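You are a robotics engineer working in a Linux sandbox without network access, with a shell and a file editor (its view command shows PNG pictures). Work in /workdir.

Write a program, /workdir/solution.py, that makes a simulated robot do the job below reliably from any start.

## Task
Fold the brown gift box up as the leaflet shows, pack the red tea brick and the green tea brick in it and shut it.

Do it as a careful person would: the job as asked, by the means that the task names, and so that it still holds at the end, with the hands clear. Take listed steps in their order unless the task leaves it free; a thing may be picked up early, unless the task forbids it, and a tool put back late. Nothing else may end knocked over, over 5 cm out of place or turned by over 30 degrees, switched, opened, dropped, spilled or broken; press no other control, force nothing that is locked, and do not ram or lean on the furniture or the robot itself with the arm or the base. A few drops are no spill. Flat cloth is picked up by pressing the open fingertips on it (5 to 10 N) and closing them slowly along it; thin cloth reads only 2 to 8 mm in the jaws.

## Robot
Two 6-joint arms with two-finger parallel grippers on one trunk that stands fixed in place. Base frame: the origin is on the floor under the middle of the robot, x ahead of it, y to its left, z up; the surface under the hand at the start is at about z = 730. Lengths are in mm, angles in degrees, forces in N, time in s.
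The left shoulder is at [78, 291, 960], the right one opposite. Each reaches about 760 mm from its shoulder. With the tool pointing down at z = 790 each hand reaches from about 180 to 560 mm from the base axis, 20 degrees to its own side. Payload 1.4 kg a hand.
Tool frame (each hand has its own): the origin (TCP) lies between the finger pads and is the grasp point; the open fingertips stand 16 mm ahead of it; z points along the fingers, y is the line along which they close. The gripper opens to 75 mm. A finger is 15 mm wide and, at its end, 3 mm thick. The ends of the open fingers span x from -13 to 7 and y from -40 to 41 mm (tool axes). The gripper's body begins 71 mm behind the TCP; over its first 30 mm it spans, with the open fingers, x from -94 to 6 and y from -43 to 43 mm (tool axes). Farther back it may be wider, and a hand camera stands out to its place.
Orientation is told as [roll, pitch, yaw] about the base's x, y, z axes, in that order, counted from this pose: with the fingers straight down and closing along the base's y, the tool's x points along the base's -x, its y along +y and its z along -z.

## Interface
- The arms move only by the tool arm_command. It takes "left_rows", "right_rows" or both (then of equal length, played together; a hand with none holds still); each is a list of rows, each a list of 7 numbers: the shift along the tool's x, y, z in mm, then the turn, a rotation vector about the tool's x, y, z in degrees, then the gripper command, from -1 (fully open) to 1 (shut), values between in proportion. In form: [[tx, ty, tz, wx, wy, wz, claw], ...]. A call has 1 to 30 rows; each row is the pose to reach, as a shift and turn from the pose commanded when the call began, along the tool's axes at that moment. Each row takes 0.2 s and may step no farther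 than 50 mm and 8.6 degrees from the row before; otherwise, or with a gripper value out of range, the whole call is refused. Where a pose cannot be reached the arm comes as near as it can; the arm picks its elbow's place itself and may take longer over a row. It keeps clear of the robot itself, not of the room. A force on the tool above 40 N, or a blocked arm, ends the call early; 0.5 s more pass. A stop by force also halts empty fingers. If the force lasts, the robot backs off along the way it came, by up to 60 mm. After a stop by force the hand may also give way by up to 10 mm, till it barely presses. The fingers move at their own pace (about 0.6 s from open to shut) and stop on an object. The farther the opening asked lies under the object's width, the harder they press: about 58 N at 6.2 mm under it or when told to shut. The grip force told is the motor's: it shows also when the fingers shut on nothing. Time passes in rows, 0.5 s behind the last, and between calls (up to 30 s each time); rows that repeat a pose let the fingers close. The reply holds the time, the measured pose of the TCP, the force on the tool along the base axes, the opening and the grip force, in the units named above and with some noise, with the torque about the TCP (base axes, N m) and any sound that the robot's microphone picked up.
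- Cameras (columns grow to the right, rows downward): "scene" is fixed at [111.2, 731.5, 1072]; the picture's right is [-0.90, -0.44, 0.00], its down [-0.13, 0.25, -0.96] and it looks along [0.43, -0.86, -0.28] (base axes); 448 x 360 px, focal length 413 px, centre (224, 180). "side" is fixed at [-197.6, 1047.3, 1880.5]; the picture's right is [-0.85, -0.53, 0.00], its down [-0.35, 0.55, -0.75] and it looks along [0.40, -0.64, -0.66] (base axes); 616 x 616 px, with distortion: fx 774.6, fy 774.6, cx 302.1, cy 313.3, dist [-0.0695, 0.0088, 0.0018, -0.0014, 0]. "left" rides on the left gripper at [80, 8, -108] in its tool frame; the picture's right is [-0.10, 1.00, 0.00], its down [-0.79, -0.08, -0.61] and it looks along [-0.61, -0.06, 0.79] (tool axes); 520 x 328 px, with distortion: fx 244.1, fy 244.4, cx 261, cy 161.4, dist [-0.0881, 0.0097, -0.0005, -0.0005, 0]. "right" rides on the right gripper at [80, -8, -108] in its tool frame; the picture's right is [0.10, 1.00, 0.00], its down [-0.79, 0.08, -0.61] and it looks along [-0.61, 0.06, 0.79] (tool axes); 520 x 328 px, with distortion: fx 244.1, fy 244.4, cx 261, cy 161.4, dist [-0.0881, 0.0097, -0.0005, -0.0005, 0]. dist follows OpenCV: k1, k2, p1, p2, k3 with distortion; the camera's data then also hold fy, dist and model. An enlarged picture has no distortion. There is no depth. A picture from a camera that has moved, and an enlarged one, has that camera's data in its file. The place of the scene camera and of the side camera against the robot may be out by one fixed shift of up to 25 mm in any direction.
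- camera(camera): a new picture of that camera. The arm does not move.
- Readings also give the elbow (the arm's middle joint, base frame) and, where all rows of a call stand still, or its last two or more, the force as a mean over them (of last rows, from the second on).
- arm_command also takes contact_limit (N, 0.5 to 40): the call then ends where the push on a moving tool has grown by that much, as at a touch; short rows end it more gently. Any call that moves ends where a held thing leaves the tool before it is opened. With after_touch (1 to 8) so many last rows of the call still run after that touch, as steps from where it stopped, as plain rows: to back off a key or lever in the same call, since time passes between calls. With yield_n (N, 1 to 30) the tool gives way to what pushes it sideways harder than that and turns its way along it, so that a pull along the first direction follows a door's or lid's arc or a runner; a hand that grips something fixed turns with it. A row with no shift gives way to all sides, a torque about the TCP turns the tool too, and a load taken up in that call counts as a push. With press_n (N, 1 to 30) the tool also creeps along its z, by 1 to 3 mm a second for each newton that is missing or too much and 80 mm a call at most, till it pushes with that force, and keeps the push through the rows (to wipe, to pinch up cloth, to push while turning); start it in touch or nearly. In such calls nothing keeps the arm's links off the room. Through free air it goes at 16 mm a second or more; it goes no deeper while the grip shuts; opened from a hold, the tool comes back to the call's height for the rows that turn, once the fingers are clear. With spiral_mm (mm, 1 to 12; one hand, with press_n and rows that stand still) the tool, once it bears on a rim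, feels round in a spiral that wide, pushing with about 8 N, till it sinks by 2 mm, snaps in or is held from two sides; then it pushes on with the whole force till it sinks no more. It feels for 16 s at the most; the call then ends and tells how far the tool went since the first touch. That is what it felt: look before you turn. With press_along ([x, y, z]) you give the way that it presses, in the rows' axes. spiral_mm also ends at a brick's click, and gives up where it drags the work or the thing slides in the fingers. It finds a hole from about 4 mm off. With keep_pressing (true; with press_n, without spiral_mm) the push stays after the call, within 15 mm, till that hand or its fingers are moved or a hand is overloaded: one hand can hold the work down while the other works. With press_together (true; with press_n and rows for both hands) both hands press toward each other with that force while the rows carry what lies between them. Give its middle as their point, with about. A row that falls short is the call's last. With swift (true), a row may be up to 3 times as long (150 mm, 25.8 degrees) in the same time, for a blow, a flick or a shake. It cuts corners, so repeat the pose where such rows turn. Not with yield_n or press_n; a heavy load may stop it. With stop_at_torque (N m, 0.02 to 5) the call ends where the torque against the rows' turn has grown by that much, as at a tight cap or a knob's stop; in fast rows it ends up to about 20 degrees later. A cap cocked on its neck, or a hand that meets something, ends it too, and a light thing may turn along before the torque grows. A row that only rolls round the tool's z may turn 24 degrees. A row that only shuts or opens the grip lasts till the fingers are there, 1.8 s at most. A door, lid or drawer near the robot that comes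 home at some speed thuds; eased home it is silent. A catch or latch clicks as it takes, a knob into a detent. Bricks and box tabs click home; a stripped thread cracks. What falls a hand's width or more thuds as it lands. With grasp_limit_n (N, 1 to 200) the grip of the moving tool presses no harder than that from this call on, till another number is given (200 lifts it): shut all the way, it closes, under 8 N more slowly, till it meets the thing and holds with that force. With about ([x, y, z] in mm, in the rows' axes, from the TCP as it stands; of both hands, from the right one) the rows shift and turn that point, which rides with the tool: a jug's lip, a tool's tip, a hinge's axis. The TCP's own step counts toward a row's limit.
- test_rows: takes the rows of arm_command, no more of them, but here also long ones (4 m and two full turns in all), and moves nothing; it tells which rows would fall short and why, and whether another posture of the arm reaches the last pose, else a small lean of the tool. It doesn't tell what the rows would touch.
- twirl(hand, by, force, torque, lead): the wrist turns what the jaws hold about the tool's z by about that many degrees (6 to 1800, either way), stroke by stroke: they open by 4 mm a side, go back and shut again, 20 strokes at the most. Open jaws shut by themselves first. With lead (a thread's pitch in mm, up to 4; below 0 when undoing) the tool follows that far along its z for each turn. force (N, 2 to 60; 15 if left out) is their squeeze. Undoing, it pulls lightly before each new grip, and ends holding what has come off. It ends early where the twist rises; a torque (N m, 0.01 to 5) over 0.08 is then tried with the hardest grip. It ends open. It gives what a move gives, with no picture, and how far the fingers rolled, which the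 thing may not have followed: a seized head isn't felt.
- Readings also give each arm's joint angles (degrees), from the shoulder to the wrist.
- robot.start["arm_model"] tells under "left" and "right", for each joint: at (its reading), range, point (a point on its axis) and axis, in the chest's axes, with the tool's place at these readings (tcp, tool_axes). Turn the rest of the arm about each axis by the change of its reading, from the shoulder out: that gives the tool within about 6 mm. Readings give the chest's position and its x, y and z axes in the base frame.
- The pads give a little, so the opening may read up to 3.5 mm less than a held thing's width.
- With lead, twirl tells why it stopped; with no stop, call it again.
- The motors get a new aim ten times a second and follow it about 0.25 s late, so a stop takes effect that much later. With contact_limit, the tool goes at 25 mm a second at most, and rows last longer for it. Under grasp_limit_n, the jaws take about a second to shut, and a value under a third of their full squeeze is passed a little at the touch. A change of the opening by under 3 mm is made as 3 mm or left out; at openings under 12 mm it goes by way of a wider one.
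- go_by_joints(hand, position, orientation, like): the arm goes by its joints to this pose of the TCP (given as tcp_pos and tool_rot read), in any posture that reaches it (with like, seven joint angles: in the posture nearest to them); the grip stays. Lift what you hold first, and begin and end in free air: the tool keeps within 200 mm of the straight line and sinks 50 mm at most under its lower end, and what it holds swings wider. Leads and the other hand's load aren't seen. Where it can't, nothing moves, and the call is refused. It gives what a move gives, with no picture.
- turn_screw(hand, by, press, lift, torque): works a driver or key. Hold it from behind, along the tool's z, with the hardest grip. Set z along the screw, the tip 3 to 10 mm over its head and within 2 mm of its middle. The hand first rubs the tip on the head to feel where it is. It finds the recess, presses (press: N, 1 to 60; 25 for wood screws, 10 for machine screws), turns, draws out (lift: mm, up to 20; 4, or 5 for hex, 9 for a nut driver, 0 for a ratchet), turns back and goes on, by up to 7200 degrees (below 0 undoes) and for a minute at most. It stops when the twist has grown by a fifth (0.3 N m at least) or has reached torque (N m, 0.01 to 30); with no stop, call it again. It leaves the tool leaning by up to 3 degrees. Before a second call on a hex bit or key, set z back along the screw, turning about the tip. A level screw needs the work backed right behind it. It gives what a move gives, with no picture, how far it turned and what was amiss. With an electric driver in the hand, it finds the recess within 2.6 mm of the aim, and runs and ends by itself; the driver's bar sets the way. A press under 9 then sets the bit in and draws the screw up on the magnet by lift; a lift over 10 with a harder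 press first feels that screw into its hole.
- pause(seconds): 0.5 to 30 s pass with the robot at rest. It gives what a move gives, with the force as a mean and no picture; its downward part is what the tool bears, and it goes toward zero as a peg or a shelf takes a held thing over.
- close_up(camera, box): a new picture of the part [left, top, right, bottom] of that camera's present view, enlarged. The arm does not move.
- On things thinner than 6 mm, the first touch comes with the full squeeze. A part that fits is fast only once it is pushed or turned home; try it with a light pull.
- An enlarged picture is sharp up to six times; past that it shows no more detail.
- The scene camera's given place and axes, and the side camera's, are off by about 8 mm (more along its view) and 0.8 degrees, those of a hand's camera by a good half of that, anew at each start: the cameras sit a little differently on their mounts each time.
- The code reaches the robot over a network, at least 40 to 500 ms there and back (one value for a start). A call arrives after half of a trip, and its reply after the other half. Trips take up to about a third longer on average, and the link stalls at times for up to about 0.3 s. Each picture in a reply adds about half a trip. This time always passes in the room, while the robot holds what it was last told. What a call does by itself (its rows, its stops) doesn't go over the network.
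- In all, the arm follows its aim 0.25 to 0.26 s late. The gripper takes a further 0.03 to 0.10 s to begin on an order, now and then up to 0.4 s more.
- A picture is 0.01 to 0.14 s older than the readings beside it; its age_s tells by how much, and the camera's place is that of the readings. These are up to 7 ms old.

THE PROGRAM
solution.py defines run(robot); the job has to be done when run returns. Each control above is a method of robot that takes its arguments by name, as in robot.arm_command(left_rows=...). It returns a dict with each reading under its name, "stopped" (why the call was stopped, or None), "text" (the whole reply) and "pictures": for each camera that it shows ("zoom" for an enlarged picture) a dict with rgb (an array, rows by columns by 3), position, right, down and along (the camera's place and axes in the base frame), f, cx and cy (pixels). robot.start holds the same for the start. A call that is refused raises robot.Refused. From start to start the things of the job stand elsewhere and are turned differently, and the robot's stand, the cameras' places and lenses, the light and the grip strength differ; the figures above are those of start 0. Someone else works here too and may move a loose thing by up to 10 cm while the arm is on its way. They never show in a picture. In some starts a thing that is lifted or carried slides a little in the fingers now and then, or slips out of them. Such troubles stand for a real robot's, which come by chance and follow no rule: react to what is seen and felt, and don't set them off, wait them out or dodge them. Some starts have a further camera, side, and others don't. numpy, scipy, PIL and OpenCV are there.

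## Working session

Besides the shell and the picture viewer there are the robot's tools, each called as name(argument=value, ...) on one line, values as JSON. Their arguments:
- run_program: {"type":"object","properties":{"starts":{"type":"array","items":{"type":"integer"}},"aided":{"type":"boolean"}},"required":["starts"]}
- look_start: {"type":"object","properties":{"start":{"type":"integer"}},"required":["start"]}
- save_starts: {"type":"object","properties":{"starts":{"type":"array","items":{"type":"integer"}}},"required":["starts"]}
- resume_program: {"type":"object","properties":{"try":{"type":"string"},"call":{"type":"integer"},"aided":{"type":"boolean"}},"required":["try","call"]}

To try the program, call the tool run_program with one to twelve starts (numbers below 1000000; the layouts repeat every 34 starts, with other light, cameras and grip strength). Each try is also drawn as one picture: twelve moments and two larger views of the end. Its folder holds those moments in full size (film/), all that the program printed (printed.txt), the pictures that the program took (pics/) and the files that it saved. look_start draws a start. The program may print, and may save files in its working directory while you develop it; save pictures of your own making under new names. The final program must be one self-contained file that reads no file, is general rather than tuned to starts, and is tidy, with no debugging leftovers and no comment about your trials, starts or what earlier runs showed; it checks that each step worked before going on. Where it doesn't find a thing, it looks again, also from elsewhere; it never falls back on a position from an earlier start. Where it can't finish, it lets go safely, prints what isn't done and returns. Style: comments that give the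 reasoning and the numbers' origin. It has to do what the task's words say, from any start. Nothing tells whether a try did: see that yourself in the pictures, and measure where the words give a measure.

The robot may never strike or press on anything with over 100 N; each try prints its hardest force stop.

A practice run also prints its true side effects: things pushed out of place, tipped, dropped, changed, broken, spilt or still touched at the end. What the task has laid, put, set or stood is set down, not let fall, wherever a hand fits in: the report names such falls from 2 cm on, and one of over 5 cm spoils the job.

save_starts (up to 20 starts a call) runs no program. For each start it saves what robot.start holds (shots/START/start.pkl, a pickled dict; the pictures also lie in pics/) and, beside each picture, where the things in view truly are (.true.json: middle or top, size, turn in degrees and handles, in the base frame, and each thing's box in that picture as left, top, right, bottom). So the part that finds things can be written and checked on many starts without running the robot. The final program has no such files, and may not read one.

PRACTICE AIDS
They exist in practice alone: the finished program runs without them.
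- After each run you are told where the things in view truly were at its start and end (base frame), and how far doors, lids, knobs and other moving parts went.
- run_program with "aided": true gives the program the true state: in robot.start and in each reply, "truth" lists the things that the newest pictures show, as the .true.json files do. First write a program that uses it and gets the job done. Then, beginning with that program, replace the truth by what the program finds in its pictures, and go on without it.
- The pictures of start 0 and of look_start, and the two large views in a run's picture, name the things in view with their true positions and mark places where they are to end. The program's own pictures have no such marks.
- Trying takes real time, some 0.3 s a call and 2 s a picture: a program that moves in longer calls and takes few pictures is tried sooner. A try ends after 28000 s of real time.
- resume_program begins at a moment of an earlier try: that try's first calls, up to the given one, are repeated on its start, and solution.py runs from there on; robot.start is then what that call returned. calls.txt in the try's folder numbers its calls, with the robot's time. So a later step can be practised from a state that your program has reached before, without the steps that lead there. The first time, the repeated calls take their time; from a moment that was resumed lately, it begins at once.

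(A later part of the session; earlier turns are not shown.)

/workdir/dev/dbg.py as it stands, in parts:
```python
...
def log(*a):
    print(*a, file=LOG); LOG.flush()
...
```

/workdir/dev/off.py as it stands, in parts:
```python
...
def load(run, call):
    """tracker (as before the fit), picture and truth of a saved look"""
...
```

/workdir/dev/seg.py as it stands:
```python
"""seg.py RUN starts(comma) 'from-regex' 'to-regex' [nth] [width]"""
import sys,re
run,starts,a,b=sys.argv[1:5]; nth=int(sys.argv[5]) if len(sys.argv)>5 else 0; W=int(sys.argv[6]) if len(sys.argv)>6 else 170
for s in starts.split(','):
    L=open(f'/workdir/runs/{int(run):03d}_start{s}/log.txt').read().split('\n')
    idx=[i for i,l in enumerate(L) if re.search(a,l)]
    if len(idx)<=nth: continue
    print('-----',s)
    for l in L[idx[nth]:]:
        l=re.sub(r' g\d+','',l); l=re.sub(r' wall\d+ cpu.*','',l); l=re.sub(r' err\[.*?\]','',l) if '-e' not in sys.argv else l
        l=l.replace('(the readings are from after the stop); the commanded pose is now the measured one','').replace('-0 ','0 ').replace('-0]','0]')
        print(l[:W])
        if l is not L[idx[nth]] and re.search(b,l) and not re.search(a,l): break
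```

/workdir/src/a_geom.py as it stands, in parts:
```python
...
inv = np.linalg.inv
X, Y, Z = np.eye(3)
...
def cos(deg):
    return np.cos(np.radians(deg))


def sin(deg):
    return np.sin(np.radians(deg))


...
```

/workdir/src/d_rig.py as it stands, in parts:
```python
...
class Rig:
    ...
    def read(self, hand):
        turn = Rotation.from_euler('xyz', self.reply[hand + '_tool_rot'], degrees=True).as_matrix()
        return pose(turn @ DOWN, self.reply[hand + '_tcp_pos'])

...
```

```bash
cd /workdir; grep -n "== mark\|AGAIN\|STUCK\|WALL\|WORK\|^move" runs/049_start40/log.txt | sed 's/ wall[0-9]* cpu.*//' | cut -c1-210
```

```text
7:WORK room where the red brick lay left 15
11:== mark room where the red brick lay call 17 t34
12:WORK room where the green brick lay right 15
16:== mark room where the green brick lay call 27 t62
17:WORK right side right 10
43:== mark right side call 88 t210
44:WORK left side left 7
58:AGAIN c120 t285 l:F[2 -5 23] w2.1 g50 B[433 8]1 LFE=-0 LS=131 FW=0 left side as the arm can: row 2 (row 2: joint 4 at its end (1 is at the shoulder); short by 9.0 mm a
61:== mark recovered call 127 t294
62:WORK left side left 8
66:AGAIN c137 t319 l:F[-1 2 15] w74.6 g0 B[444 -22]7 LFE=1 LS=0 left side stopped in row 11 (left hand): the force on the tool passed its limit at 42 N (the reading
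68:== mark recovered call 144 t328
69:move right 21 [440 -160] 75
73:moved c152 t356 r:F[0 -0 -1] w30.2 g0 B[428 -168]74 RS=86
74:== mark moved call 152 t356
75:WORK left side right 7
88:== mark left side call 185 t430
89:WORK right front ear right 13
97:== mark right front ear call 199 t471
98:WORK left front ear right 10
106:== mark left front ear call 214 t515
107:WORK inner wall right 15
115:== mark inner wall call 231 t561
116:WORK front wall right 12
129:== mark front wall call 256 t618
130:WORK tabs right 12
146:AGAIN c282 t682 l:F[0 -2 7] w0.0 g33 r:F[-1 -2 7] w14.6 g0 B[428 -174]76 FW=89 IW=100 tabs stopped in row 2 (right hand): the force on the tool passed its limit at 40 N (the reading
148:== mark recovered call 291 t696
149:WORK tabs right 12
166:== mark tabs call 315 t755
167:WORK left back ear right 12
175:== mark left back ear call 330 t803
176:move right 17 [480 0] -105
180:moved c339 t832 r:F[0 1 -0] w30.2 g0 B[420 -14]-66
181:move left 21 [480 0] -105
184:AGAIN c344 t845 l:F[-2 -1 1] w0.0 g39 B[444 -7]-69 moving the box the jaws have missed the card
186:== mark recovered call 351 t854
187:move left 21 [480 0] -105
191:moved c359 t876 l:F[0 1 -1] w30.2 g0 B[473 -11]-105
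192:== mark moved call 359 t876
193:WORK right back ear left 12
201:== mark right back ear call 374 t920
202:WORK lid flap right 12
227:== mark lid flap call 428 t1043
228:WORK right lid wing right 9
248:== mark right lid wing call 473 t1153
249:move left 21 [340 80] 60
253:moved c483 t1186 l:F[-1 -0 -1] w30.2 g0 B[346 78]61
254:== mark moved call 483 t1186
255:WORK left lid wing left 10
283:AGAIN c545 t1322 l:F[-1 1 9] w2.1 g50 B[373 73]62 LLW=82 left lid wing stopped in row 15 (left hand): the force on the tool passed its limit at 44 N (the reading
285:== mark recovered call 552 t1332
286:WORK left lid wing left 4
292:AGAIN c569 t1368 l:F[0 -1 6] w2.1 g50 B[403 65]61 LLW=96 left lid wing stopped in row 17 (left hand): the force on the tool passed its limit at 41 N (the reading
294:== mark recovered call 576 t1377
295:move left 21 [340 80] 60
299:moved c584 t1402 l:F[-0 -1 -1] w29.9 g0 B[338 60]59
300:== mark moved call 584 t1402
301:WORK left lid wing left 8
303:AGAIN c587 t1409 l:F[1 -0 -0] w21.8 g0 B[338 60]59 left lid wing the box is not where it was
305:AGAIN c590 t1417 B[338 60]59 left lid wing as the arm can: row 12 (row 12: joint 4 at its end (1 is at the shoulder); short by 9.0 mm
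310:== mark recovered call 597 t1422
311:WORK left lid wing left 8
317:AGAIN c615 t1460 l:F[-1 1 6] w2.1 g50 B[358 52]57 LLW=99 left lid wing stopped in row 19 (left hand): the force on the tool passed its limit at 43 N (the reading
318:STUCK left lid wing: stopped in row 19 (left hand): the force on the tool passed its limit at 43 N (the readings are from after the stop); the commanded pose is now the measured one
```

```bash
cd /workdir; sed -n '44,66p;255,317p' runs/049_start40/log.txt | sed 's/(the readings are from after the stop); the commanded pose is now the measured one//' | cut -c1-190
```

```text
WORK left side left 7
  look left c91 met0.84 box[443.4 -0.9 5.5] err[-4.5 6.7 6.7 -4.8 -4.0 0.9]
touch -1 [0.9 -1.1 -0.0] [-0.1 0.5 1.3] [-1 2 4]
level c97 t229 l:F[-1 0 27] w46.3 g3 B[438 -17]5 FW=0 -3
rolled c98 t237 l:F[2 0 30] w42.1 g9 B[438 -17]5 LS=30 [2.2 7.7]
level c100 t242 l:F[-1 2 28] w44.7 g0 B[438 -17]5 LS=10 -3
rolled c101 t253 l:F[3 -3 27] w34.3 g11 B[437 -17]5 LS=52 [0.2 15.8]
pinched c103 t257 l:F[1 -2 -0] w57.2 g0 B[436 -14]5 LS=19 FW=1 2
  look left c105 met0.60 box[441.6 -0.6 5.1] err[-3.8 6.5 8.7 -4.4 -5.7 1.5]
touch -7 [-0.7 -1.0 0.0] [-1.1 -1.2 -5.2] [-1 2 5]
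under c117 t277 l:F[-1 1 1] w22.1 g0 B[436 -13]5 [-29.9 -1.5] [-30.1 -2.3] [0.8 0.4 -1.5]
bit c118 t279 l:F[-1 3 9] w2.3 g49 B[432 -27]1 LS=48
  # 119 ['left hand out of reach, approached as far as the arm can: row 25 (row 25: joint 4 at its end (1 is at the shoulder); short by 3.0 mm and 1.0 degrees)']
  # 120 ['left hand out of reach, approached as far as the arm can: row 2 (row 2: joint 4 at its end (1 is at the shoulder); short by 9.0 mm and 2.0 degrees)']
AGAIN c120 t285 l:F[2 -5 23] w2.1 g50 B[433 8]1 LFE=-0 LS=131 FW=0 left side as the arm can: row 2 (row 2: joint 4 at its end (1 is at the shoulder); short by 9.0 mm a
  # 122 ['left hand out of reach, approached as far as the arm can: row 2 (row 2: joint 4 at its end (1 is at the shoulder); short by 10.0 mm and 0.0 degrees)']
overlook c127 t294 B[429 -8]4 LS=72 0.81 [433.5 2.6 4.3] LS=76 RS=84 RFE=-9 RBE=-9
== mark recovered call 127 t294 wall457 cpu15 mb124
WORK left side left 8
  look left c131 met0.85 box[433.4 2.9 4.6] err[-3.5 -2.6 5.0 -4.9 -3.7 1.1]
touch 4 [6.8 9.2 0.0] [0.4 -1.8 -2.5] [-2 -0 15]
  # 137 ['stopped in row 11 (left hand): the force on the tool passed its limit at 42 N ']
AGAIN c137 t319 l:F[-1 2 15] w74.6 g0 B[444 -22]7 LFE=1 LS=0 left side stopped in row 11 (left hand): the force on the tool passed its limit at 42 N (the reading
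WORK left lid wing left 10
  look left c486 met0.79 box[340.5 85.3 61.0] err[-6.2 7.6 12.1 -5.3 -3.0 1.8] FW=85/89 LS=84/90 LFE=83/90 RS=86/90 RFE=83/90 RBE=80/85
touch 1.5 [2.7 -3.9 -0.0] [-0.9 -0.3 5.5] [0 2 8]
level c492 t1203 l:F[1 1 26] w36.9 g0 B[345 79]61 -3
rolled c493 t1211 l:F[2 -4 30] w0.0 g0 B[345 79]61 [-2.5 16.2]
pinched c495 t1214 l:F[0 -1 0] w49.1 g0 B[345 79]61 0
  look left c497 met0.79 box[340.4 87.6 61.8] err[-6.2 7.6 11.2 -5.1 -3.3 1.7] FW=85/89 LS=84/90 LFE=83/90 RS=86/90 RFE=83/90 RBE=80/85
touch 1.5 [2.7 -3.5 -0.0] [-0.3 -0.5 5.2] [-2 1 8]
level c503 t1226 l:F[1 -0 26] w36.9 g0 B[345 79]61 -5.2
rolled c504 t1234 l:F[2 -3 27] w0.0 g38 B[344 81]62 [-9.6 15.8]
pinched c506 t1238 l:F[1 -2 -0] w48.9 g0 B[344 81]62 0
  look left c508 met0.79 box[339.6 89.0 62.9] err[-6.2 7.5 10.6 -4.9 -3.5 1.6] FW=85/89 LS=84/90 LFE=83/90 LLW=6/0 RS=86/90 RFE=83/90 RBE=80/85
touch 1.5 [2.5 -1.9 -0.0] [0.2 0.2 4.5] [-3 1 7]
level c514 t1248 l:F[1 3 27] w38.2 g3 B[344 81]62 -1
rolled c515 t1257 l:F[3 -3 31] w7.0 g0 B[344 81]62 LLW=2 [3.1 14.0]
pinched c517 t1260 l:F[1 -2 -0] w48.9 g0 B[343 82]63 0
  look left c519 met0.83 box[339.1 89.8 63.4] err[-6.3 7.4 10.1 -4.6 -3.8 1.6] FW=85/89 LS=84/90 LFE=83/90 LLW=6/2 RS=86/90 RFE=83/90 RBE=80/85
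touch -1 [1.2 -3.7 -0.0] [-0.8 -0.5 3.1] [-1 2 9]
level c526 t1272 l:F[1 -0 23] w37.7 g0 B[343 83]63 -3
rolled c527 t1280 l:F[4 -1 32] w34.1 g13 B[342 83]63 LLW=33 [1.0 14.1]
level c529 t1285 l:F[1 2 24] w36.9 g0 B[342 83]63 LLW=11 -3
rolled c530 t1296 l:F[4 -6 32] w27.0 g8 B[342 83]63 LLW=54 [-0.8 20.7]
pinched c532 t1300 l:F[-0 -1 -1] w48.9 g0 B[341 83]63 LLW=24 2
  look left c534 met0.75 box[341.6 85.6 64.7] err[-7.8 9.6 12.8 -2.5 -5.9 0.9] FW=85/89 LS=84/90 LFE=83/90 RFE=83/90 RBE=80/85
touch -4 [1.0 -2.7 -0.0] [-1.8 1.4 -3.7] [-4 4 10]
under c543 t1316 l:F[-0 1 1] w22.1 g0 B[343 82]62 LLW=22 [-21.8 0.0] [-20.6 1.0] [2.5 -0.9 -0.2]
bit c544 t1318 l:F[0 2 5] w2.6 g50 B[348 77]60 LLW=39
  # 545 ['stopped in row 15 (left hand): the force on the tool passed its limit at 44 N ']
AGAIN c545 t1322 l:F[-1 1 9] w2.1 g50 B[373 73]62 LLW=82 left lid wing stopped in row 15 (left hand): the force on the tool passed its limit at 44 N (the reading
overlook c552 t1332 B[375 72]61 LLW=42 0.77 [379.8 91.6 61.5] FW=85 WT=84 IW=101 LF=54 LS=84 LFE=82 LBE=82 LLW=35 RS=86 RFE=83 RBE=83 RLW=96
== mark recovered call 552 t1332 wall2347 cpu71 mb143
WORK left lid wing left 4
  look left c556 met0.89 box[379.7 91.5 61.6] err[-3.2 24.2 13.1 -2.9 -7.0 -0.3] FW=85/89 WT=84/79 LS=84/90 LFE=82/90 LLW=36/42 RFE=83/90
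touch -7 [6.8 -1.5 -0.0] [-0.1 0.2 -5.8] [-6 2 11]
under c567 t1361 l:F[-0 1 1] w21.8 g0 B[375 68]59 LLW=32 [-17.0 0.4] [-18.5 -0.8] [6.5 -0.7 -0.9]
bit c568 t1362 l:F[-0 0 3] w2.1 g50 B[386 68]60 LLW=56
  # 569 ['stopped in row 17 (left hand): the force on the tool passed its limit at 41 N ']
AGAIN c569 t1368 l:F[0 -1 6] w2.1 g50 B[403 65]61 LLW=96 left lid wing stopped in row 17 (left hand): the force on the tool passed its limit at 41 N (the reading
overlook c576 t1377 B[406 61]58 LLW=50 0.76 [410.7 80.4 58.9] FW=85 WT=86 IW=103 LF=54 LS=84 LFE=82 LBE=83 LLW=40 RS=86 RFE=83 RBE=84 RLW=96
== mark recovered call 576 t1377 wall2416 cpu76 mb143
move left 21 [340 80] 60
  look left c579 met0.70 box[410.7 80.5 58.9] err[-4.1 14.1 2.7 -6.8 -6.6 1.0] FW=85/89 WT=86/79 LS=84/90 LFE=82/90 LLW=40/50 RFE=83/90
gripped c581 t1394 l:F[-0 1 1] w2.1 g50 B[407 60]58
  look left c584 met0.74 box[344.9 84.1 59.4] err[-4.7 13.9 -1.3 -6.9 -7.3 1.0] FW=85/89 WT=85/79 IW=104/100 LS=85/91 LFE=82/90 LLW=40/50 RS=86/90 RFE=83/90
moved c584 t1402 l:F[-0 -1 -1] w29.9 g0 B[338 60]59
== mark moved call 584 t1402 wall2457 cpu79 mb144
WORK left lid wing left 8
  look left c587 met-1.00 box[348.2 58.1 64.1] err[-5.1 17.7 2.6 -6.0 -7.4 0.9] FW=85/89 WT=86/79 IW=104/100 LS=85/91 LFE=82/90 LLW=41/50 RS=86/90 RFE=83/90
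AGAIN c587 t1409 l:F[1 -0 -0] w21.8 g0 B[338 60]59 left lid wing the box is not where it was
  # 590 ['left hand out of reach, approached as far as the arm can: row 12 (row 12: joint 4 at its end (1 is at the shoulder); short by 9.0 mm and 3.0 degrees)']
AGAIN c590 t1417 B[338 60]59 left lid wing as the arm can: row 12 (row 12: joint 4 at its end (1 is at the shoulder); short by 9.0 mm
  # 591 ['left hand out of reach, approached as far as the arm can: row 1 (row 1: joint 4 at its end (1 is at the shoulder); short by 5.0 mm and 3.0 degrees)']
  # 592 ['left hand out of reach, approached as far as the arm can: row 1 (row 1: joint 4 at its end (1 is at the shoulder); short by 4.0 mm and 2.0 degrees)']
  # 593 ['left hand out of reach, approached as far as the arm can: row 1 (row 1: joint 4 at its end (1 is at the shoulder); short by 4.0 mm and 1.0 degrees)']
overlook c597 t1422 B[338 60]59 0.80 [342.1 81.8 59.6] FW=85 WT=86 IW=104 LF=54 LS=85 LFE=82 LBE=83 LLW=42 RS=86 RFE=83 RBE=83 RLW=96
== mark recovered call 597 t1422 wall2487 cpu84 mb144
WORK left lid wing left 8
  look left c601 met0.85 box[342.0 81.7 59.7] err[-5.7 26.5 8.4 -2.2 -7.8 1.1] FW=85/89 WT=86/79 LS=85/91 LFE=82/90 LLW=43/50 RFE=83/90
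touch -7 [2.4 -4.0 0.0] [-0.6 0.1 -6.3] [-1 0 -1]
under c613 t1453 l:F[-0 1 1] w21.8 g0 B[338 56]56 LLW=39 [-14.8 2.5] [-13.4 4.0] [2.7 -2.8 -0.3]
bit c614 t1455 l:F[0 0 2] w2.1 g50 B[345 54]56 LLW=55
  # 615 ['stopped in row 19 (left hand): the force on the tool passed its limit at 43 N ']
AGAIN c615 t1460 l:F[-1 1 6] w2.1 g50 B[358 52]57 LLW=99 left lid wing stopped in row 19 (left hand): the force on the tool passed its limit at 43 N (the reading
```

```bash
cd /workdir; sed -n '70,200p' runs/049_start49/log.txt | sed 's/(the readings are from after the stop); the commanded pose is now the measured one//' | cut -c1-190; cat src/b_arm.py
```

```text
held c154 t265 r:F[-1 -2 19] w29.0 g3 B[493 36]20
squeezed c156 t270 r:F[0 1 -1] w75.1 g0 B[492 41]20 RFE=0 RS=83 RBE=0
  look right c158 met0.69 box[498.3 28.3 19.5] err[-1.2 -7.9 3.4 -2.2 -4.5 3.3] RFE=-6/0 RBE=-10/0
== mark right side call 158 t271 wall380 cpu14 mb126
move right 21 [470 -40] 60
  look right c160 met0.70 box[497.0 28.8 20.6] err[1.5 -9.4 3.0 -2.3 -4.7 3.8] RFE=-6/0 RBE=-10/0
gripped c162 t284 r:F[-1 -0 1] w2.0 g60 B[493 41]20 RS=87
  look right c165 met0.72 box[475.5 -42.2 59.1] err[1.0 -9.6 2.0 -2.1 -4.9 4.0] RFE=-5/0 RBE=-9/0
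moved c165 t291 r:F[2 -1 -0] w30.1 g0 B[473 -30]59 RS=83
== mark moved call 165 t291 wall425 cpu21 mb140
WORK left side right 12
  look right c168 met0.87 box[475.3 -42.5 60.0] err[0.1 -6.3 3.3 -1.6 -5.1 5.2] RFE=-5/0 RBE=-9/0
touch -4 [-3.4 -1.9 -0.0] [0.8 -0.3 0.3] [-1 0 4]
level c176 t310 r:F[2 3 24] w46.1 g7 B[473 -30]59 LLW=1 -3
rolled c177 t318 r:F[0 1 28] w43.7 g10 B[473 -30]59 LS=33 [7.1 5.8]
level c179 t323 r:F[-1 5 25] w45.4 g0 B[473 -30]59 LS=10 -3
rolled c180 t334 r:F[1 -1 26] w34.9 g10 B[475 -31]59 LS=54 [2.7 10.9]
pinched c182 t337 r:F[2 -0 -0] w57.1 g0 B[475 -30]60 LS=23 2
  look right c184 met0.80 box[477.3 -43.3 60.5] err[-0.8 -5.9 2.8 -1.9 -4.5 4.9] RFE=-5/0 RBE=-8/0
touch -7 [-3.4 -1.2 0.0] [0.7 -1.5 -5.1] [-2 -2 3]
under c196 t355 r:F[-1 0 1] w22.1 g0 B[481 -32]61 LS=20 [-27.5 -0.9] [-25.6 2.4] [-4.7 -0.9 0.8]
bit c197 t357 r:F[1 1 3] w2.5 g58 B[487 -47]57 LS=25 FW=1
  # 198 ['stopped in row 17 (right hand): the held thing left the tool; the commanded pose is now the measured one']
AGAIN c198 t361 r:F[-3 0 0] w0.0 g37 B[547 -56]65 LS=21 FW=0 left side stopped in row 17 (right hand): the held thing left the tool; the commanded pose is now th
overlook c205 t370 B[547 -56]65 0.74 [555.1 -70.9 64.9] LS=22 RS=83 RFE=-4 RBE=-7
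== mark recovered call 205 t370 wall561 cpu26 mb140
== mark moved call 205 t370 wall566 cpu31 mb142
== mark moved call 205 t370 wall570 cpu35 mb142
== mark moved call 205 t370 wall575 cpu40 mb142
WORK left side right -16
STUCK the left side is out of reach
END c207 t392 B[547 -56]65
# ---------------------------------------------------------------- the arms
# Link lengths and joint ranges are those of robot.start["arm_model"]: a yaw joint, three
# parallel pitch joints, and two wrist joints that meet in one point.
HANDS = ('left', 'right')
SIGN = {'left': 1, 'right': -1}
OTHER = {'left': 'right', 'right': 'left'}
UPPER, FORE, LINK, ELBOW_BEND = 264.0, 252.2, 73.7, 13.8
WRIST = vec(-44, 0, -166.6)
JOINT_LOW = vec(-148, -88, -999, -88, 2, -118)
JOINT_HIGH = vec(173, 118, 175, 88, 178, 118)
STIFFNESS = vec(250, 400, 200, 25, 25, 8.5)  # N m / rad: motor torque over each joint's lag
DOWN = np.diag([-1.0, 1.0, -1.0])  # tool axes with the fingers straight down
TIP = 16.0  # the fingertips lie this far ahead of the TCP


def shoulder(hand):
    return vec(60, 300 * SIGN[hand], 960)


def tool_at(point, R, side=0.0):
    """The tool pose with axes R whose fingertip, `side` mm along the tool's y, is at point."""
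    return pose(R, np.asarray(point, float) - R @ vec(0, side, TIP))


def solve_arm(hand, M):
    """Joint angles, slack (degrees to the nearest limit) and link points for a stack of tool poses."""
    R = M[..., :3, :3]
    wrist = M[..., :3, 3] + R @ WRIST
    d = wrist - shoulder(hand)
    out = unit(d * vec(1, 1, 0))
    across = np.cross(Z, out)
    pitch = np.arctan2((R[..., 2] * out).sum(-1), R[..., 2, 2]) % (2 * np.pi)
    link = np.sin(pitch)[..., None] * out + np.cos(pitch)[..., None] * Z
    normal = np.cross(across, link)
    top, root = wrist - LINK * link, shoulder(hand) + 20 * out
    r, u = ((top - root) * out).sum(-1), (top - root)[..., 2]
    span = np.hypot(r, u)
    bend = np.arccos(np.clip((span ** 2 - UPPER ** 2 - FORE ** 2) / (2 * UPPER * FORE), -1, 1))
    lift = np.arctan2(r, u) - np.arctan2(FORE * np.sin(bend), UPPER + FORE * np.cos(bend))
    q = np.degrees(np.stack([
        -SIGN[hand] * np.arctan2(d[..., 1], d[..., 0]), lift, bend, pitch - lift - bend,
        np.arcsin(np.clip((R[..., 2] * across).sum(-1), -1, 1)),
        np.arctan2((R[..., 1] * normal).sum(-1), (R[..., 0] * normal).sum(-1))], -1))
    q = q + vec(0, 0, ELBOW_BEND, -ELBOW_BEND, 90, 0)
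    slack = np.minimum(np.minimum(q - JOINT_LOW, JOINT_HIGH - q).min(-1), (UPPER + FORE - span) / 2)
    elbow = root + UPPER * (np.sin(lift)[..., None] * out + np.cos(lift)[..., None] * Z)
    return q, slack, np.stack([root, elbow, top, wrist, wrist - 55 * normal], -2)


def forward(hand, q):
    """Tool pose, joint axes and joint points for joint angles as solve_arm gives them."""
    out = vec(cos(q[0]), -SIGN[hand] * sin(q[0]), 0)
    across = np.cross(Z, out)

    def way(deg):
        return sin(deg) * out + cos(deg) * Z

    root = shoulder(hand) + 20 * out
    elbow = root + UPPER * way(q[1])
    top = elbow + FORE * way(q[1] + q[2] - ELBOW_BEND)
    link = way(q[1] + q[2] + q[3])
    wrist = top + LINK * link
    normal = np.cross(across, link)
    z = sin(q[4]) * link - cos(q[4]) * across
    x = cos(q[5]) * normal - sin(q[5]) * np.cross(z, normal)
    R = np.c_[x, np.cross(z, x), z]
    return (pose(R, wrist - R @ WRIST), np.array([-SIGN[hand] * Z, across, across, across, -normal, -z]),
            np.array([shoulder(hand), root, elbow, top, wrist, wrist]))


def loaded(hand, M, force):
    """What to command so that the soft arm rests at M while its fingertips push with force."""
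    if not np.any(force):
        return M
    q = solve_arm(hand, M)[0]
    rest, axes, points = forward(hand, q)
    torque = (axes * np.cross((carry(M, TIP * Z) - points) / 1000, force)).sum(1)
    return forward(hand, q + np.degrees(torque / STIFFNESS))[0] @ inv(rest) @ M


# The gripper as balls in the tool frame: x, y (for each side), z, radius, rides on a finger.
_GRIPPER = np.array([(x, s * y, z, r, s * rides) for s in (1, -1) for x, y, z, r, rides in (
    (-4, 2, -8, 11, 1), (-10, 5, -34, 16, 1), (-36, 5, -32, 14, 1), (-10, 9, -58, 16, 1), (-80, 9, -62, 16, 1),
    (-16, 20, -74, 23, 0), (-46, 20, -74, 23, 0), (-76, 20, -74, 23, 0))] + [
    (-45, 0, -115, 34, 0), (-45, 0, -150, 34, 0), (-45, 0, -180, 34, 0),
    (85, 0, -123, 25, 0), (45, 0, -120, 12, 0), (15, 0, -120, 12, 0)], float)
# The links as balls: weights of (shoulder, elbow, forearm's end, wrist, wrist motor), radius.
_LINKS = np.array([(0, 0, 0, 0, 1, 38), (0, 0, .5, .5, 0, 38), (0, 0, 1, 0, 0, 42), (0, .25, .75, 0, 0, 40),
                   (0, .5, .5, 0, 0, 40), (0, .75, .25, 0, 0, 40), (0, 1, 0, 0, 0, 50)], float)
RADII = np.r_[_GRIPPER[:, 3], _LINKS[:, 5]]


def arm_balls(hand, M, width):
    """Slack and ball centres (base frame) for a stack of tool poses."""
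    _, slack, points = solve_arm(hand, M)
    local = _GRIPPER[:, :3] + width / 2 * _GRIPPER[:, 4:] * Y
    gripper = local @ np.swapaxes(M[..., :3, :3], -1, -2) + M[..., None, :3, 3]
    return slack, np.concatenate([gripper, _LINKS[:, :5] @ points], -2)


def gap_between(a, b):
    """Least gap between each arm posture of the stack a and all postures of the stack b."""
    b, rb = b.reshape(-1, 3), np.tile(RADII, b.size // (3 * len(RADII)))
    d = np.sqrt(np.maximum((a * a).sum(-1)[..., None] + (b * b).sum(-1) - 2 * a @ b.T, 0))
    return (d - RADII[:, None] - rb).min((-1, -2))
```

```bash
cd /workdir; cat > /tmp/reg.py <<'EOF'
import re,glob,pickle,numpy as np
from collections import defaultdict
rows=[];L2=[]
for f in sorted(glob.glob('runs/04[89]_start*/log.txt')):
    d=f[:-8]; L=open(f).read().split('\n'); last=None
    for i,l in enumerate(L):
        m=re.match(r'  look (\w+) c(\d+) met([\d.-]+) box\[(.*?)\] err\[(.*?)\]',l)
        if m and float(m[3])>0.6:
            try: s=pickle.load(open(f'{d}/seen_{int(m[2]):04d}.pkl','rb'))
            except Exception as e: last=None; continue
            err=np.array(m[5].split(),float); box=np.array(m[4].split(),float)
            cam=s['place']; sg=1 if m[1]=='left' else -1
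            # camera axes in tool frame
            C=np.array([[-0.10*sg,1,0],[-0.79,-0.08*sg,-0.61],[-0.61,-0.06*sg,0.79]]).T
            R=cam[:3,:3]@np.linalg.inv(C)
            b=s['truth'].get('box')
            last=dict(key=(d,m[1]),err=err,R=R,p=s['pivot'],box=box,tb=None if b is None else np.array([*b['centre'][:2],(b['yaw']+90+180)%360-180]),tilt=b and b['tilt'],i=i)
            L2.append(last)
        m=re.match(r'touch ([\d.-]+) \[(.*?)\] \[(.*?)\] \[(.*?)\]',l)
        if m and last and i==last['i']+1:
            dz=float(m[3].split()[2]); F=float(m[4].split()[2])
            if F>=3: rows.append(dict(last,ez=last['err'][2]-2.5-dz,dz=dz,F=F))
pickle.dump((rows,L2),open('/tmp/reg.pkl','wb'))
print(len(rows),len(L2))
keys=sorted({r['key'] for r in rows})
def fit(feat,y,rows,names):
    keys=sorted({r['key'] for r in rows})
    A=np.array([[r['key']==k for k in keys]+list(feat(r)) for r in rows],float); Y=np.array([y(r) for r in rows])
    c=np.linalg.lstsq(A,Y,rcond=None)[0]; A0=A[:,:len(keys)]; c0=np.linalg.lstsq(A0,Y,rcond=None)[0]
    print(dict(zip(names,np.round(c[len(keys):],2))),'rms',np.std(Y-A@c).round(2),'const only',np.std(Y-A0@c0).round(2), 'raw',np.sqrt(np.mean(Y**2)).round(2))
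w=lambda r:np.radians(r['err'][3:])
fit(lambda r:[np.cross(w(r),r['R'][:,2])[2],np.cross(w(r),r['R'][:,0])[2],np.cross(w(r),r['p']-[60,300 if r['key'][1]=='left' else -300,960])[2]],lambda r:r['ez'],rows,['Lz','Lx','sh'])
fit(lambda r:[np.cross(w(r),r['R'][:,2])[2],np.cross(w(r),r['R'][:,0])[2]],lambda r:r['dz'],rows,['Lz','Lx'])
EOF
python3 /tmp/reg.py
```

```text
449 1219
{'Lz': np.float64(179.93), 'Lx': np.float64(24.89), 'sh': np.float64(0.03)} rms 1.51 const only 2.38 raw 3.05
{'Lz': np.float64(-73.41), 'Lx': np.float64(6.36)} rms 1.52 const only 1.71 raw 2.23
```

```bash
cd /workdir; cat > /tmp/reg2.py <<'EOF'
import pickle,numpy as np
rows,L2=pickle.load(open('/tmp/reg.pkl','rb'))
L2=[r for r in L2 if r['tb'] is not None and not r['tilt']]
keys=sorted({r['key'] for r in L2})
w=lambda r:np.radians(r['err'][3:])
sh=lambda r:np.array([60,300 if r['key'][1]=='left' else -300,960])
def true_err(r):
    # hand error if the box estimate had been the truth
    dth=np.radians((r['tb'][2]-r['box'][2]+180)%360-180); c,s=np.cos(dth),np.sin(dth)
    p=r['p'][:2]+r['err'][:2]-r['box'][:2]
    return np.array([c*p[0]-s*p[1],s*p[0]+c*p[1]])+r['tb'][:2]-r['p'][:2], w(r)+[0,0,dth]
A=[];Y=[]
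for r in L2:
    e,W=true_err(r)
    for k in (0,1):
        A.append([r['key']==q and k==kk for q in keys for kk in (0,1)]+[np.cross(W,r['R'][:,2])[k],np.cross(W,r['R'][:,0])[k],np.cross(W,r['p']-sh(r))[k]]); Y.append(e[k])
A=np.array(A,float);Y=np.array(Y);n=2*len(keys)
c=np.linalg.lstsq(A,Y,rcond=None)[0]; c0=np.linalg.lstsq(A[:,:n],Y,rcond=None)[0]
print(c[n:].round(2),np.std(Y-A@c),np.std(Y-A[:,:n]@c0),np.sqrt(np.mean(Y**2)),'const rms',np.sqrt(np.mean(c[:n]**2)),np.sqrt(np.mean(c0**2)))
# how the rotation error varies: in the base frame, or in the tool's
for name,f in (('base',lambda r,W:W),('tool',lambda r,W:r['R'].T@W)):
    v=[np.std([np.degrees(f(r,true_err(r)[1])) for r in L2 if r['key']==k],0) for k in keys]
    print(name,np.mean(v,0).round(2))
# in the arm's plane
def arm(r,W):
    wr=r['p']+r['R']@[-44,0,-166.6]-sh(r); o=wr*[1,1,0]/np.hypot(*wr[:2]); return np.array([W@o,W@np.cross([0,0,1],o),W[2]])
print('arm',np.mean([np.std([np.degrees(arm(r,true_err(r)[1])) for r in L2 if r['key']==k],0) for k in keys],0).round(2))
print('mean arm',np.round([np.mean([np.degrees(arm(r,true_err(r)[1])) for r in L2 if r['key']==k],0) for k in keys],1)[:16].tolist())
EOF
python3 /tmp/reg2.py
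```

```text
[28.18 60.24  0.  ] 3.731083504434989 4.000808822871622 5.556497723404036 const rms 4.005603588523983 3.83749498883727
base [0.84 0.84 0.52]
tool [1.34 1.33 0.65]
arm [0.74 0.78 0.52]
mean arm [[0.6, 0.6, -0.2], [1.4, 0.6, 2.7], [-0.7, 1.1, -0.8], [-0.5, -0.7, 0.8], [0.7, -2.1, -1.8], [-0.7, 1.2, 0.6], [1.5, 2.4, 2.2], [-2.4, -0.9, 5.5], [2.7, -2.6, -3.9], [-1.9, 0.0, 3.4], [-0.1, -3.1, -1.1], [-2.6, 1.6, 0.7], [-1.0, 3.3, 2.6], [-1.6, 2.0, -0.7], [-1.9, -1.2, -0.4], [-0.2, 1.1, 1.2]]
```

```bash
cd /workdir; for s in 36 46; do python3 dev/seg.py 049 $s 'WORK back wall' 'AGAIN' 0 190 -e; done; python3 dev/seg.py 049 54 'WORK lid flap' 'mark lid flap' 0 150 -e | sed 's/ \(FW\|WT\|IW\|LS\|RS\|LFE\|RFE\|LBE\|RBE\)=[0-9]*\/[0-9]*//g' | head -64; sed -n 268,280p src/f_work.py
```

```text
----- 36
WORK back wall right 10
  look left c438 met0.88 box[339.1 -78.3 -57.8] err[6.8 -5.0 10.8 0.5 -3.0 -1.6] LS=85/92 LFE=84/90 LBE=80/86 RS=85/91 RFE=85/90
hold c440 t1139 l:F[-6 -2 17] w0.0 B[335 -80]-58
  look right c442 met0.80 box[339.1 -78.2 -57.9] err[4.8 3.0 0.2 -1.6 -1.5 2.1] LS=85/92 LFE=84/90 LBE=80/86 RS=85/91 RFE=85/90
gripped c444 t1146 l:F[-5 -2 16] w0.0 r:F[0 -1 1] w2.2 B[335 -81]-58 LF=70
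lifted c445 t1152 l:F[-2 -1 12] w0.0 r:F[1 1 -1] w2.2 B[338 -82]-57 RS=90 BW=30 LID=14 LF=58
let go c446 t1156 l:F[-2 -1 11] w0.0 r:F[0 0 -1] w34.0 B[338 -83]-58 RBE=85 BW=10 LID=0 LF=54
  look right c448 met0.85 box[339.0 -78.3 -57.8] err[3.5 3.4 0.5 -1.5 -1.8 2.1] LS=85/91 LFE=84/90 LBE=80/86 RS=85/90 RFE=85/90
  # 450 ['stopped in row 3 (right hand): the force on the tool passed its limit at 40 N ']
AGAIN c450 t1162 l:F[-2 -1 6] w0.0 r:F[0 0 0] w0.0 B[338 -83]-58 back wall stopped in row 3 (right hand): the force on the tool passed its limit at 40 N (the reading
----- 46
WORK back wall left 10
  look right c447 met0.90 box[359.7 -154.3 62.1] err[-4.4 -9.3 2.5 -1.5 0.1 0.4] FW=85/89 WT=50/80 IW=48/98 LS=85/90 LFE=82/90 RFE=83/90
hold c449 t1074 r:F[-7 -2 20] w0.0 B[363 -149]61
  look left c451 met0.70 box[362.5 -151.3 61.7] err[-3.6 4.5 0.3 1.2 3.0 2.0] FW=85/89 WT=50/80 IW=47/98 LS=85/90 LFE=82/90 RFE=83/90
gripped c453 t1082 l:F[0 3 2] w2.1 r:F[-5 -1 16] w0.0 B[363 -147]61 LF=70
lifted c454 t1088 l:F[1 2 -1] w2.1 r:F[-4 -1 15] w0.0 B[363 -146]62 BW=29 LID=13 LF=60
let go c455 t1091 l:F[-1 0 -1] w34.0 r:F[-3 -1 13] w0.0 B[364 -145]61 BW=10 LID=0 LF=57
  look left c457 met0.79 box[362.3 -151.1 61.8] err[-4.1 3.0 -0.2 0.6 3.8 2.2] FW=85/89 WT=50/80 IW=47/98 LS=85/90 LFE=82/90 RFE=83/90
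  # 459 ['stopped in row 4 (left hand): the force on the tool passed its limit at 40 N ']
AGAIN c459 t1097 l:F[0 -2 0] w0.0 r:F[-2 0 4] w0.0 B[364 -145]61 back wall stopped in row 4 (left hand): the force on the tool passed its limit at 40 N (the readings
----- 54
WORK lid flap right 12
  look right c428 met0.85 box[486.6 -8.9 -104.2] err[14.4 -2.7 0.9 -0.2 4.6 1.8]
touch -1 [4.4 -0.3 -0.0] [0.4 1.0 1.6] [-2 -1 7]
level c435 t986 r:F[1 0 26] w37.5 B[463 -8]-103 LID=1 -3
rolled c436 t995 r:F[-3 1 20] w4.2 B[463 -12]-103 [4.2 -0.5]
pinched c438 t998 r:F[-1 2 -1] w48.8 B[463 -14]-103 0
  look right c440 met0.78 box[486.3 -15.0 -104.6] err[14.4 -2.3 0.3 -0.3 4.9 1.8]
touch -7 [-0.3 2.6 -0.0] [0.3 0.4 4.7] [0 1 1]
level c449 t1012 r:F[-1 2 5] w36.8 B[463 -14]-103 -5.2
rolled c450 t1016 r:F[1 -1 2] w0.0 B[465 -11]-103 BW=0 [1.8 1.6]
pinched c452 t1018 r:F[-1 2 -1] w48.2 B[465 -11]-103 0
  look right c454 met0.84 box[488.5 -12.5 -103.9] err[14.3 -2.4 0.5 -0.2 5.1 1.8]
touch -7 [0.9 0.6 -0.0] [-0.1 1.1 3.5] [0 0 2]
level c463 t1032 r:F[0 1 5] w36.2 B[464 -12]-103 -1
rolled c464 t1035 r:F[2 -2 3] w0.0 B[465 -14]-102 [-0.1 0.8]
pinched c466 t1038 r:F[-1 2 -1] w48.8 B[465 -14]-102 0
  look right c468 met0.87 box[488.3 -15.0 -103.9] err[14.3 -2.3 0.0 -0.2 5.4 1.8]
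touch -7 [0.3 2.0 -0.0] [0.8 0.0 4.6] [-1 0 0]
level c477 t1052 r:F[0 -1 0] w36.8 B[465 -14]-102 -3
rolled c478 t1055 r:F[1 -1 2] w0.0 B[468 -12]-102 [0.7 1.3]
pinched c480 t1058 r:F[-1 2 1] w48.2 B[468 -12]-102 0
  look right c482 met0.87 box[491.1 -13.8 -103.0] err[14.3 -2.4 0.3 -0.1 5.5 1.8]
touch -7 [1.7 2.7 -0.0] [-0.4 0.5 3.7] [0 0 1]
level c491 t1072 r:F[-2 3 7] w36.2 B[468 -13]-102 -5.2
rolled c492 t1076 r:F[1 -1 3] w0.0 B[466 -16]-102 [-0.7 0.9]
pinched c494 t1078 r:F[-1 1 -1] w48.8 B[467 -15]-102 0
  look right c496 met0.87 box[489.6 -16.4 -103.1] err[14.3 -2.3 0.2 -0.0 5.7 1.8]
touch -7 [0.6 -0.0 -0.0] [0.2 0.8 4.6] [-1 0 1]
level c505 t1092 r:F[-1 1 0] w36.8 B[467 -15]-102 -1
rolled c506 t1095 r:F[2 -2 3] w0.0 B[468 -17]-101 [1.5 1.5]
pinched c508 t1098 r:F[-1 1 0] w48.2 B[468 -16]-101 0
  look right c510 met0.83 box[490.2 -17.6 -102.6] err[14.3 -2.3 0.3 0.0 5.9 1.8]
touch -7 [-0.1 1.2 -0.0] [0.2 -0.1 4.2] [1 1 1]
level c519 t1112 r:F[0 0 2] w36.2 B[468 -16]-101 -3
rolled c520 t1115 r:F[2 -2 3] w0.0 B[468 -18]-101 [-2.4 1.6]
pinched c522 t1118 r:F[-2 1 0] w48.2 B[468 -18]-101 0
  look right c524 met0.84 box[490.6 -19.7 -102.5] err[14.3 -2.2 0.4 0.1 6.1 1.8]
touch -7 [-0.7 2.3 -0.0] [-0.1 -0.1 4.7] [0 -1 1]
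level c533 t1132 r:F[0 0 2] w36.2 B[468 -19]-101 -5.2
rolled c534 t1136 r:F[2 -1 3] w0.0 B[470 -18]-101 [-0.1 2.1]
pinched c536 t1138 r:F[-1 1 0] w48.5 B[470 -18]-101 0
  look right c538 met0.86 box[491.8 -19.7 -102.2] err[14.3 -2.2 0.4 0.2 6.3 1.8]
touch -7 [0.9 -0.3 -0.0] [1.0 -0.2 3.9] [0 1 0]
level c547 t1152 r:F[0 2 5] w36.5 B[470 -18]-101 -1
rolled c548 t1156 r:F[2 -2 3] w0.0 B[469 -22]-100 [-0.7 1.4]
pinched c550 t1158 r:F[-1 1 -1] w48.5 B[470 -21]-100 0
  look right c552 met0.81 box[491.4 -22.6 -102.0] err[14.3 -2.1 0.5 0.3 6.4 1.8]
touch -7 [0.1 1.6 -0.0] [-0.4 0.8 4.5] [0 1 2]
level c561 t1172 r:F[0 -1 3] w36.5 B[469 -23]-101 -3
rolled c562 t1176 r:F[2 -2 3] w0.0 B[469 -25]-100 [-0.5 1.9]
pinched c564 t1178 r:F[0 2 -1] w49.0 B[470 -24]-100 0
  look right c566 met0.84 box[491.5 -25.6 -101.9] err[14.3 -2.0 0.4 0.3 6.6 1.8]
touch -7 [-0.2 0.9 -0.0] [0.3 0.3 4.8] [0 0 2]
level c575 t1192 r:F[0 2 7] w37.0 B[470 -24]-100 -5.2
rolled c576 t1196 r:F[1 -1 3] w0.0 B[470 -24]-100 [0.1 2.0]
pinched c578 t1198 r:F[-1 1 -1] w48.8 B[470 -24]-100 0
  look right c580 met0.84 box[492.2 -25.5 -101.5] err[14.3 -2.0 0.5 0.3 6.7 1.8]
touch -7 [-0.4 -1.7 -0.0] [1.2 0.4 4.9] [0 0 1]
level c589 t1212 r:F[-1 -1 1] w36.8 B[470 -24]-100 -1
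rolled c590 t1216 r:F[1 -1 3] w0.2 B[470 -28]-99 [-1.0 2.2]
pinched c592 t1218 r:F[0 1 0] w48.2 B[470 -27]-99 0
AGAIN c592 t1218 r:F[0 1 0] w48.2 B[470 -27]-99 lid flap the lid flap does not stay up
overlook c599 t1227 B[470 -27]-99 0.78 [485.8 -27.1 -99.6] FW=84 WT=51 IW=43 LS=86 LFE=81 LBE=84 RS=85 RFE=81 RBE=80


def wing_work(side):
    s = SIGN[side]
    return Panel(side + ' lid wing', [planar(178, 77 * s, 90 + 90 * s)], 31.3, 165, 88)


def flap_work():
    """The flap is folded no farther than it must be: its spring against the front wall holds the lid shut."""
    return Panel('lid flap', [planar(228.3, 0, 90)], 30.7, enough=46, swing=104)


class Ear(Work):
```

```bash
cd /workdir; sed -n '432,450p' runs/049_start54/calls.txt | cut -c1-330; grep -rn "as much as was asked" --include=*.txt runs | head -3 | cut -c1-400;  grep -rn "stops so far" --include=*.txt runs | head -3 | cut -c1-400; cat dev/off.py | head -30
```

```text
432 981.8 s arm_command
433 982.8 s arm_command
434 983.8 s arm_command
435 986.4 s arm_command
436 994.8 s arm_command
437 996.3 s arm_command
438 997.9 s arm_command
439 999.1 s arm_command
440 999.2 s camera
441 1001.7 s arm_command
442 1003.1 s arm_command
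443 1004.1 s arm_command
444 1005.5 s arm_command
445 1006.5 s arm_command
446 1007.5 s arm_command
447 1008.5 s arm_command
448 1009.4 s arm_command
449 1012.0 s arm_command
450 1015.6 s arm_command
runs/006_start0/log.txt:2:  # ["stopped in row 12 (left hand): the force on the tool changed by as much as was asked; the commanded pose now lies on the row's line, as far along as the tool got"]
runs/006_start0/log.txt:8:  # ["stopped in row 14 (right hand): the force on the tool changed by as much as was asked; the commanded pose now lies on the row's line, as far along as the tool got"]
runs/007_start0/log.txt:2:  # ['stopped in row 8 (left hand): the force on the tool changed by as much as was asked; the c']
runs/013_start26/log.txt:99:  # ['stops so far: 1, the hardest at 40 N', 'stopped in row 11 (right hand): the force on the tool passed its limit at 40 N (the readings are from after the stop); the commanded pose is now the m']
runs/013_start26/log.txt:102:  # ['stops so far: 1, the hardest at 40 N']
runs/013_start26/log.txt:105:  # ['stops so far: 1, the hardest at 40 N']
import pickle,json,glob,sys,time
exec(''.join(open(f'/workdir/src/{n}.py').read() for n in ('a_geom','b_arm','c_see')))
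np.set_printoptions(precision=1,suppress=True,linewidth=200)
def read(r,h): return pose(Rotation.from_euler('xyz',r[h+'_tool_rot'],degrees=True).as_matrix()@DOWN,r[h+'_tcp_pos'])
def overlay(t,p,scale=1.5):
    im=np.clip(p.rgb[...,::-1].astype('f4')*1.5,0,255).astype('u1'); im[p.unseen]=im[p.unseen]//2+np.array([60,0,0],'u1'); im=cv2.resize(im,None,fx=scale,fy=scale,interpolation=cv2.INTER_CUBIC)
    for u in p.outline()[0]: cv2.circle(im,tuple(((u+.5)*scale-.5).round().astype(int)),0,(0,255,255))
    for u in t._edges(p)[0]: cv2.circle(im,tuple(((u+.5)*scale-.5).round().astype(int)),1,(0,0,255),-1)
    return im
def sheet(ims,cols,f='/tmp/m.png'):
    H=max(i.shape[0] for i in ims); W=max(i.shape[1] for i in ims); ims=[cv2.copyMakeBorder(i,0,H-i.shape[0],0,W-i.shape[1],0) for i in ims]
    while len(ims)%cols: ims.append(ims[0]*0)
    cv2.imwrite(f,np.vstack([np.hstack(ims[i:i+cols]) for i in range(0,len(ims),cols)]))
def truth_of(n):
    out={}
    for f in glob.glob(f'/workdir/shots/{n}/pics/*.true.json'):
        for t in json.load(open(f))['things']: out[t['name'].replace('brown gift box','box').replace('box ','')]=t
    return out
import os
def load(run, call):
    """tracker (as before the fit), picture and truth of a saved look"""
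    d = glob.glob(f'/workdir/runs/{run}*')[0]; s = pickle.load(open(f'{d}/seen_{call:04d}.pkl', 'rb'))
    cams = [int(l.split()[0]) for l in open(d + '/calls.txt') if l.split()[-1] == 'camera' or 'close_up' in l]
    files = sorted(glob.glob(d + '/pics/*.png'), key=lambda f: int(os.path.basename(f).split('_')[0]))
    f = files[len(files) - (len(cams) - cams.index(call))]
    assert s['viewer'] in os.path.basename(f), f
    data = json.load(open(f[:-3] + 'json')); data['rgb'] = cv2.imread(f)[..., ::-1].copy()
    p = Picture(data, s['viewer']); p.place, p.pivot = s['place'], s['pivot']
    p.hidden = np.unpackbits(s['hidden'])[:p.hidden.size].reshape(p.hidden.shape) > 0; p.sort_colours(s['tint'])
    t = Tracker(); t.x, t.P = s['x'].copy(), s['P'].copy()
```

```bash
cd /workdir; python3 dev/seg.py 049 54 'WORK lid flap' 'mark lid flap' 1 150 -e | sed 's/ \(FW\|WT\|IW\|LS\|RS\|LFE\|RFE\|LBE\|RBE\)=[0-9]*\/[0-9]*//g' | head -24; grep -h "^touch -7" runs/04[89]_start*/log.txt | awk '{print $8}' | tr -d ']' | sort -n | awk '{printf "%s ", $1}' | fold -w 200; python3 dev/seg.py 049 36 'WORK back wall' 'mark back wall' 1 150 | sed 's/ \(FW\|WT\|IW\|LS\|RS\|LFE\|RFE\|LBE\|RBE\)=[0-9]*\/[0-9]*//g'
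```

```text
----- 54
WORK lid flap right 15
  look right c603 met0.79 box[485.6 -27.5 -99.9] err[7.8 -0.7 7.9 -0.1 4.6 2.0]
touch -7 [0.1 -1.4 -0.0] [0.1 0.4 5.4] [0 0 4]
level c612 t1250 r:F[-1 1 9] w37.5 B[470 -26]-99 -3
rolled c613 t1254 r:F[2 1 16] w27.5 B[470 -26]-99 LF=28 [4.5 4.4]
level c615 t1258 r:F[1 2 17] w36.2 B[470 -27]-99 LID=0 LF=7 -3
rolled c616 t1264 r:F[2 0 15] w27.2 B[470 -27]-99 LF=45 [5.7 1.7]
pinched c618 t1268 r:F[-1 3 -1] w49.0 B[470 -26]-100 LF=20 2
  look right c620 met0.90 box[482.5 -28.4 -100.2] err[8.9 -0.7 7.8 1.7 2.7 1.5]
touch -7 [-0.5 -1.6 -0.0] [0.0 1.2 6.0] [-1 0 0]
under c632 t1287 r:F[0 0 1] w22.0 B[470 -23]-99 [-24.9 9.8] [-25.4 10.3] [-1.1 -1.1 -11.9]
bit c633 t1289 r:F[1 0 2] w2.5 B[464 -12]-98 LF=23
  # 634 ['stopped in row 13 (right hand): the held thing left the tool; the commanded pose is now the measured one']
AGAIN c634 t1292 r:F[1 0 0] w0.0 B[458 -1]-97 LF=21 lid flap stopped in row 13 (right hand): the held thing left the tool; the commanded pose is now t
overlook c641 t1300 B[458 -1]-97 0.77 [472.1 -1.6 -96.9] FW=84 WT=51 IW=43 LF=21 LS=86 LFE=81 LBE=85 RS=85 RFE=81 RBE=80
== mark recovered call 641 t1300
WORK lid flap right 12
  look right c645 met0.88 box[472.0 -1.8 -97.1] err[8.1 -2.9 9.4 1.2 2.8 1.2]
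touch 1.5 [1.5 -0.8 -0.0] [-0.4 0.7 5.3] [-1 -1 4]
under c653 t1324 r:F[0 0 1] w22.2 B[459 3]-96 [-24.5 9.0] [-23.3 8.8] [-0.7 -0.4 -2.2]
bit c654 t1326 r:F[2 1 6] w2.0 B[455 13]-96 RBE=83 LF=48
swung c656 t1334 r:F[-1 -1 5] w2.0 B[452 4]-94 tilt1 LLW=1 LF=103
bitten c657 t1338 r:F[0 0 -1] w30.0 B[451 -5]-96 LF=57
-7.2 -6.3 -6.2 -6.1 -5.8 -5.8 -5.2 -5.1 -5.1 -5.1 -4.4 -4.4 -4.0 -3.9 -3.9 -3.7 -3.7 -3.5 -3.5 -3.4 -3.3 -3.2 -3.1 -3.0 -3.0 -3.0 -2.7 -2.7 -2.6 -2.5 -2.4 -2.3 -2.3 -2.2 -2.1 -2.1 -2.1 -1.9 -1.9 -1.9 
-1.8 -1.8 -1.8 -1.6 -1.6 -1.5 -1.5 -1.3 -1.2 -1.2 -1.2 -1.1 -0.5 0.1 0.1 0.1 0.3 1.0 1.1 1.4 1.6 2.4 3.5 3.7 3.9 4.2 4.5 4.6 4.6 4.7 4.7 4.8 4.9 5.4 6.0 ----- 36
WORK back wall right 8
  look left c463 met0.85 box[338.5 -85.9 -57.9]
hold c465 t1202 l:F[-8 -2 23] w0.0 B[341 -87]-58
  look right c467 met0.85 box[338.6 -86.0 -57.9]
stands c470 t1216 l:F[-5 -1 19] w0.0 r:F[3 1 0] w0.0 B[342 -87]-58 LBE=90 BW=91 LID=27
  look right c472 met0.88 box[338.6 -86.0 -57.9]
back up c473 t1222 l:F[0 0 -1] w0.0 r:F[-1 -1 0] w0.0 B[340 -85]-58 LBE=87 BW=45 LID=11
== mark back wall call 473 t1222
```

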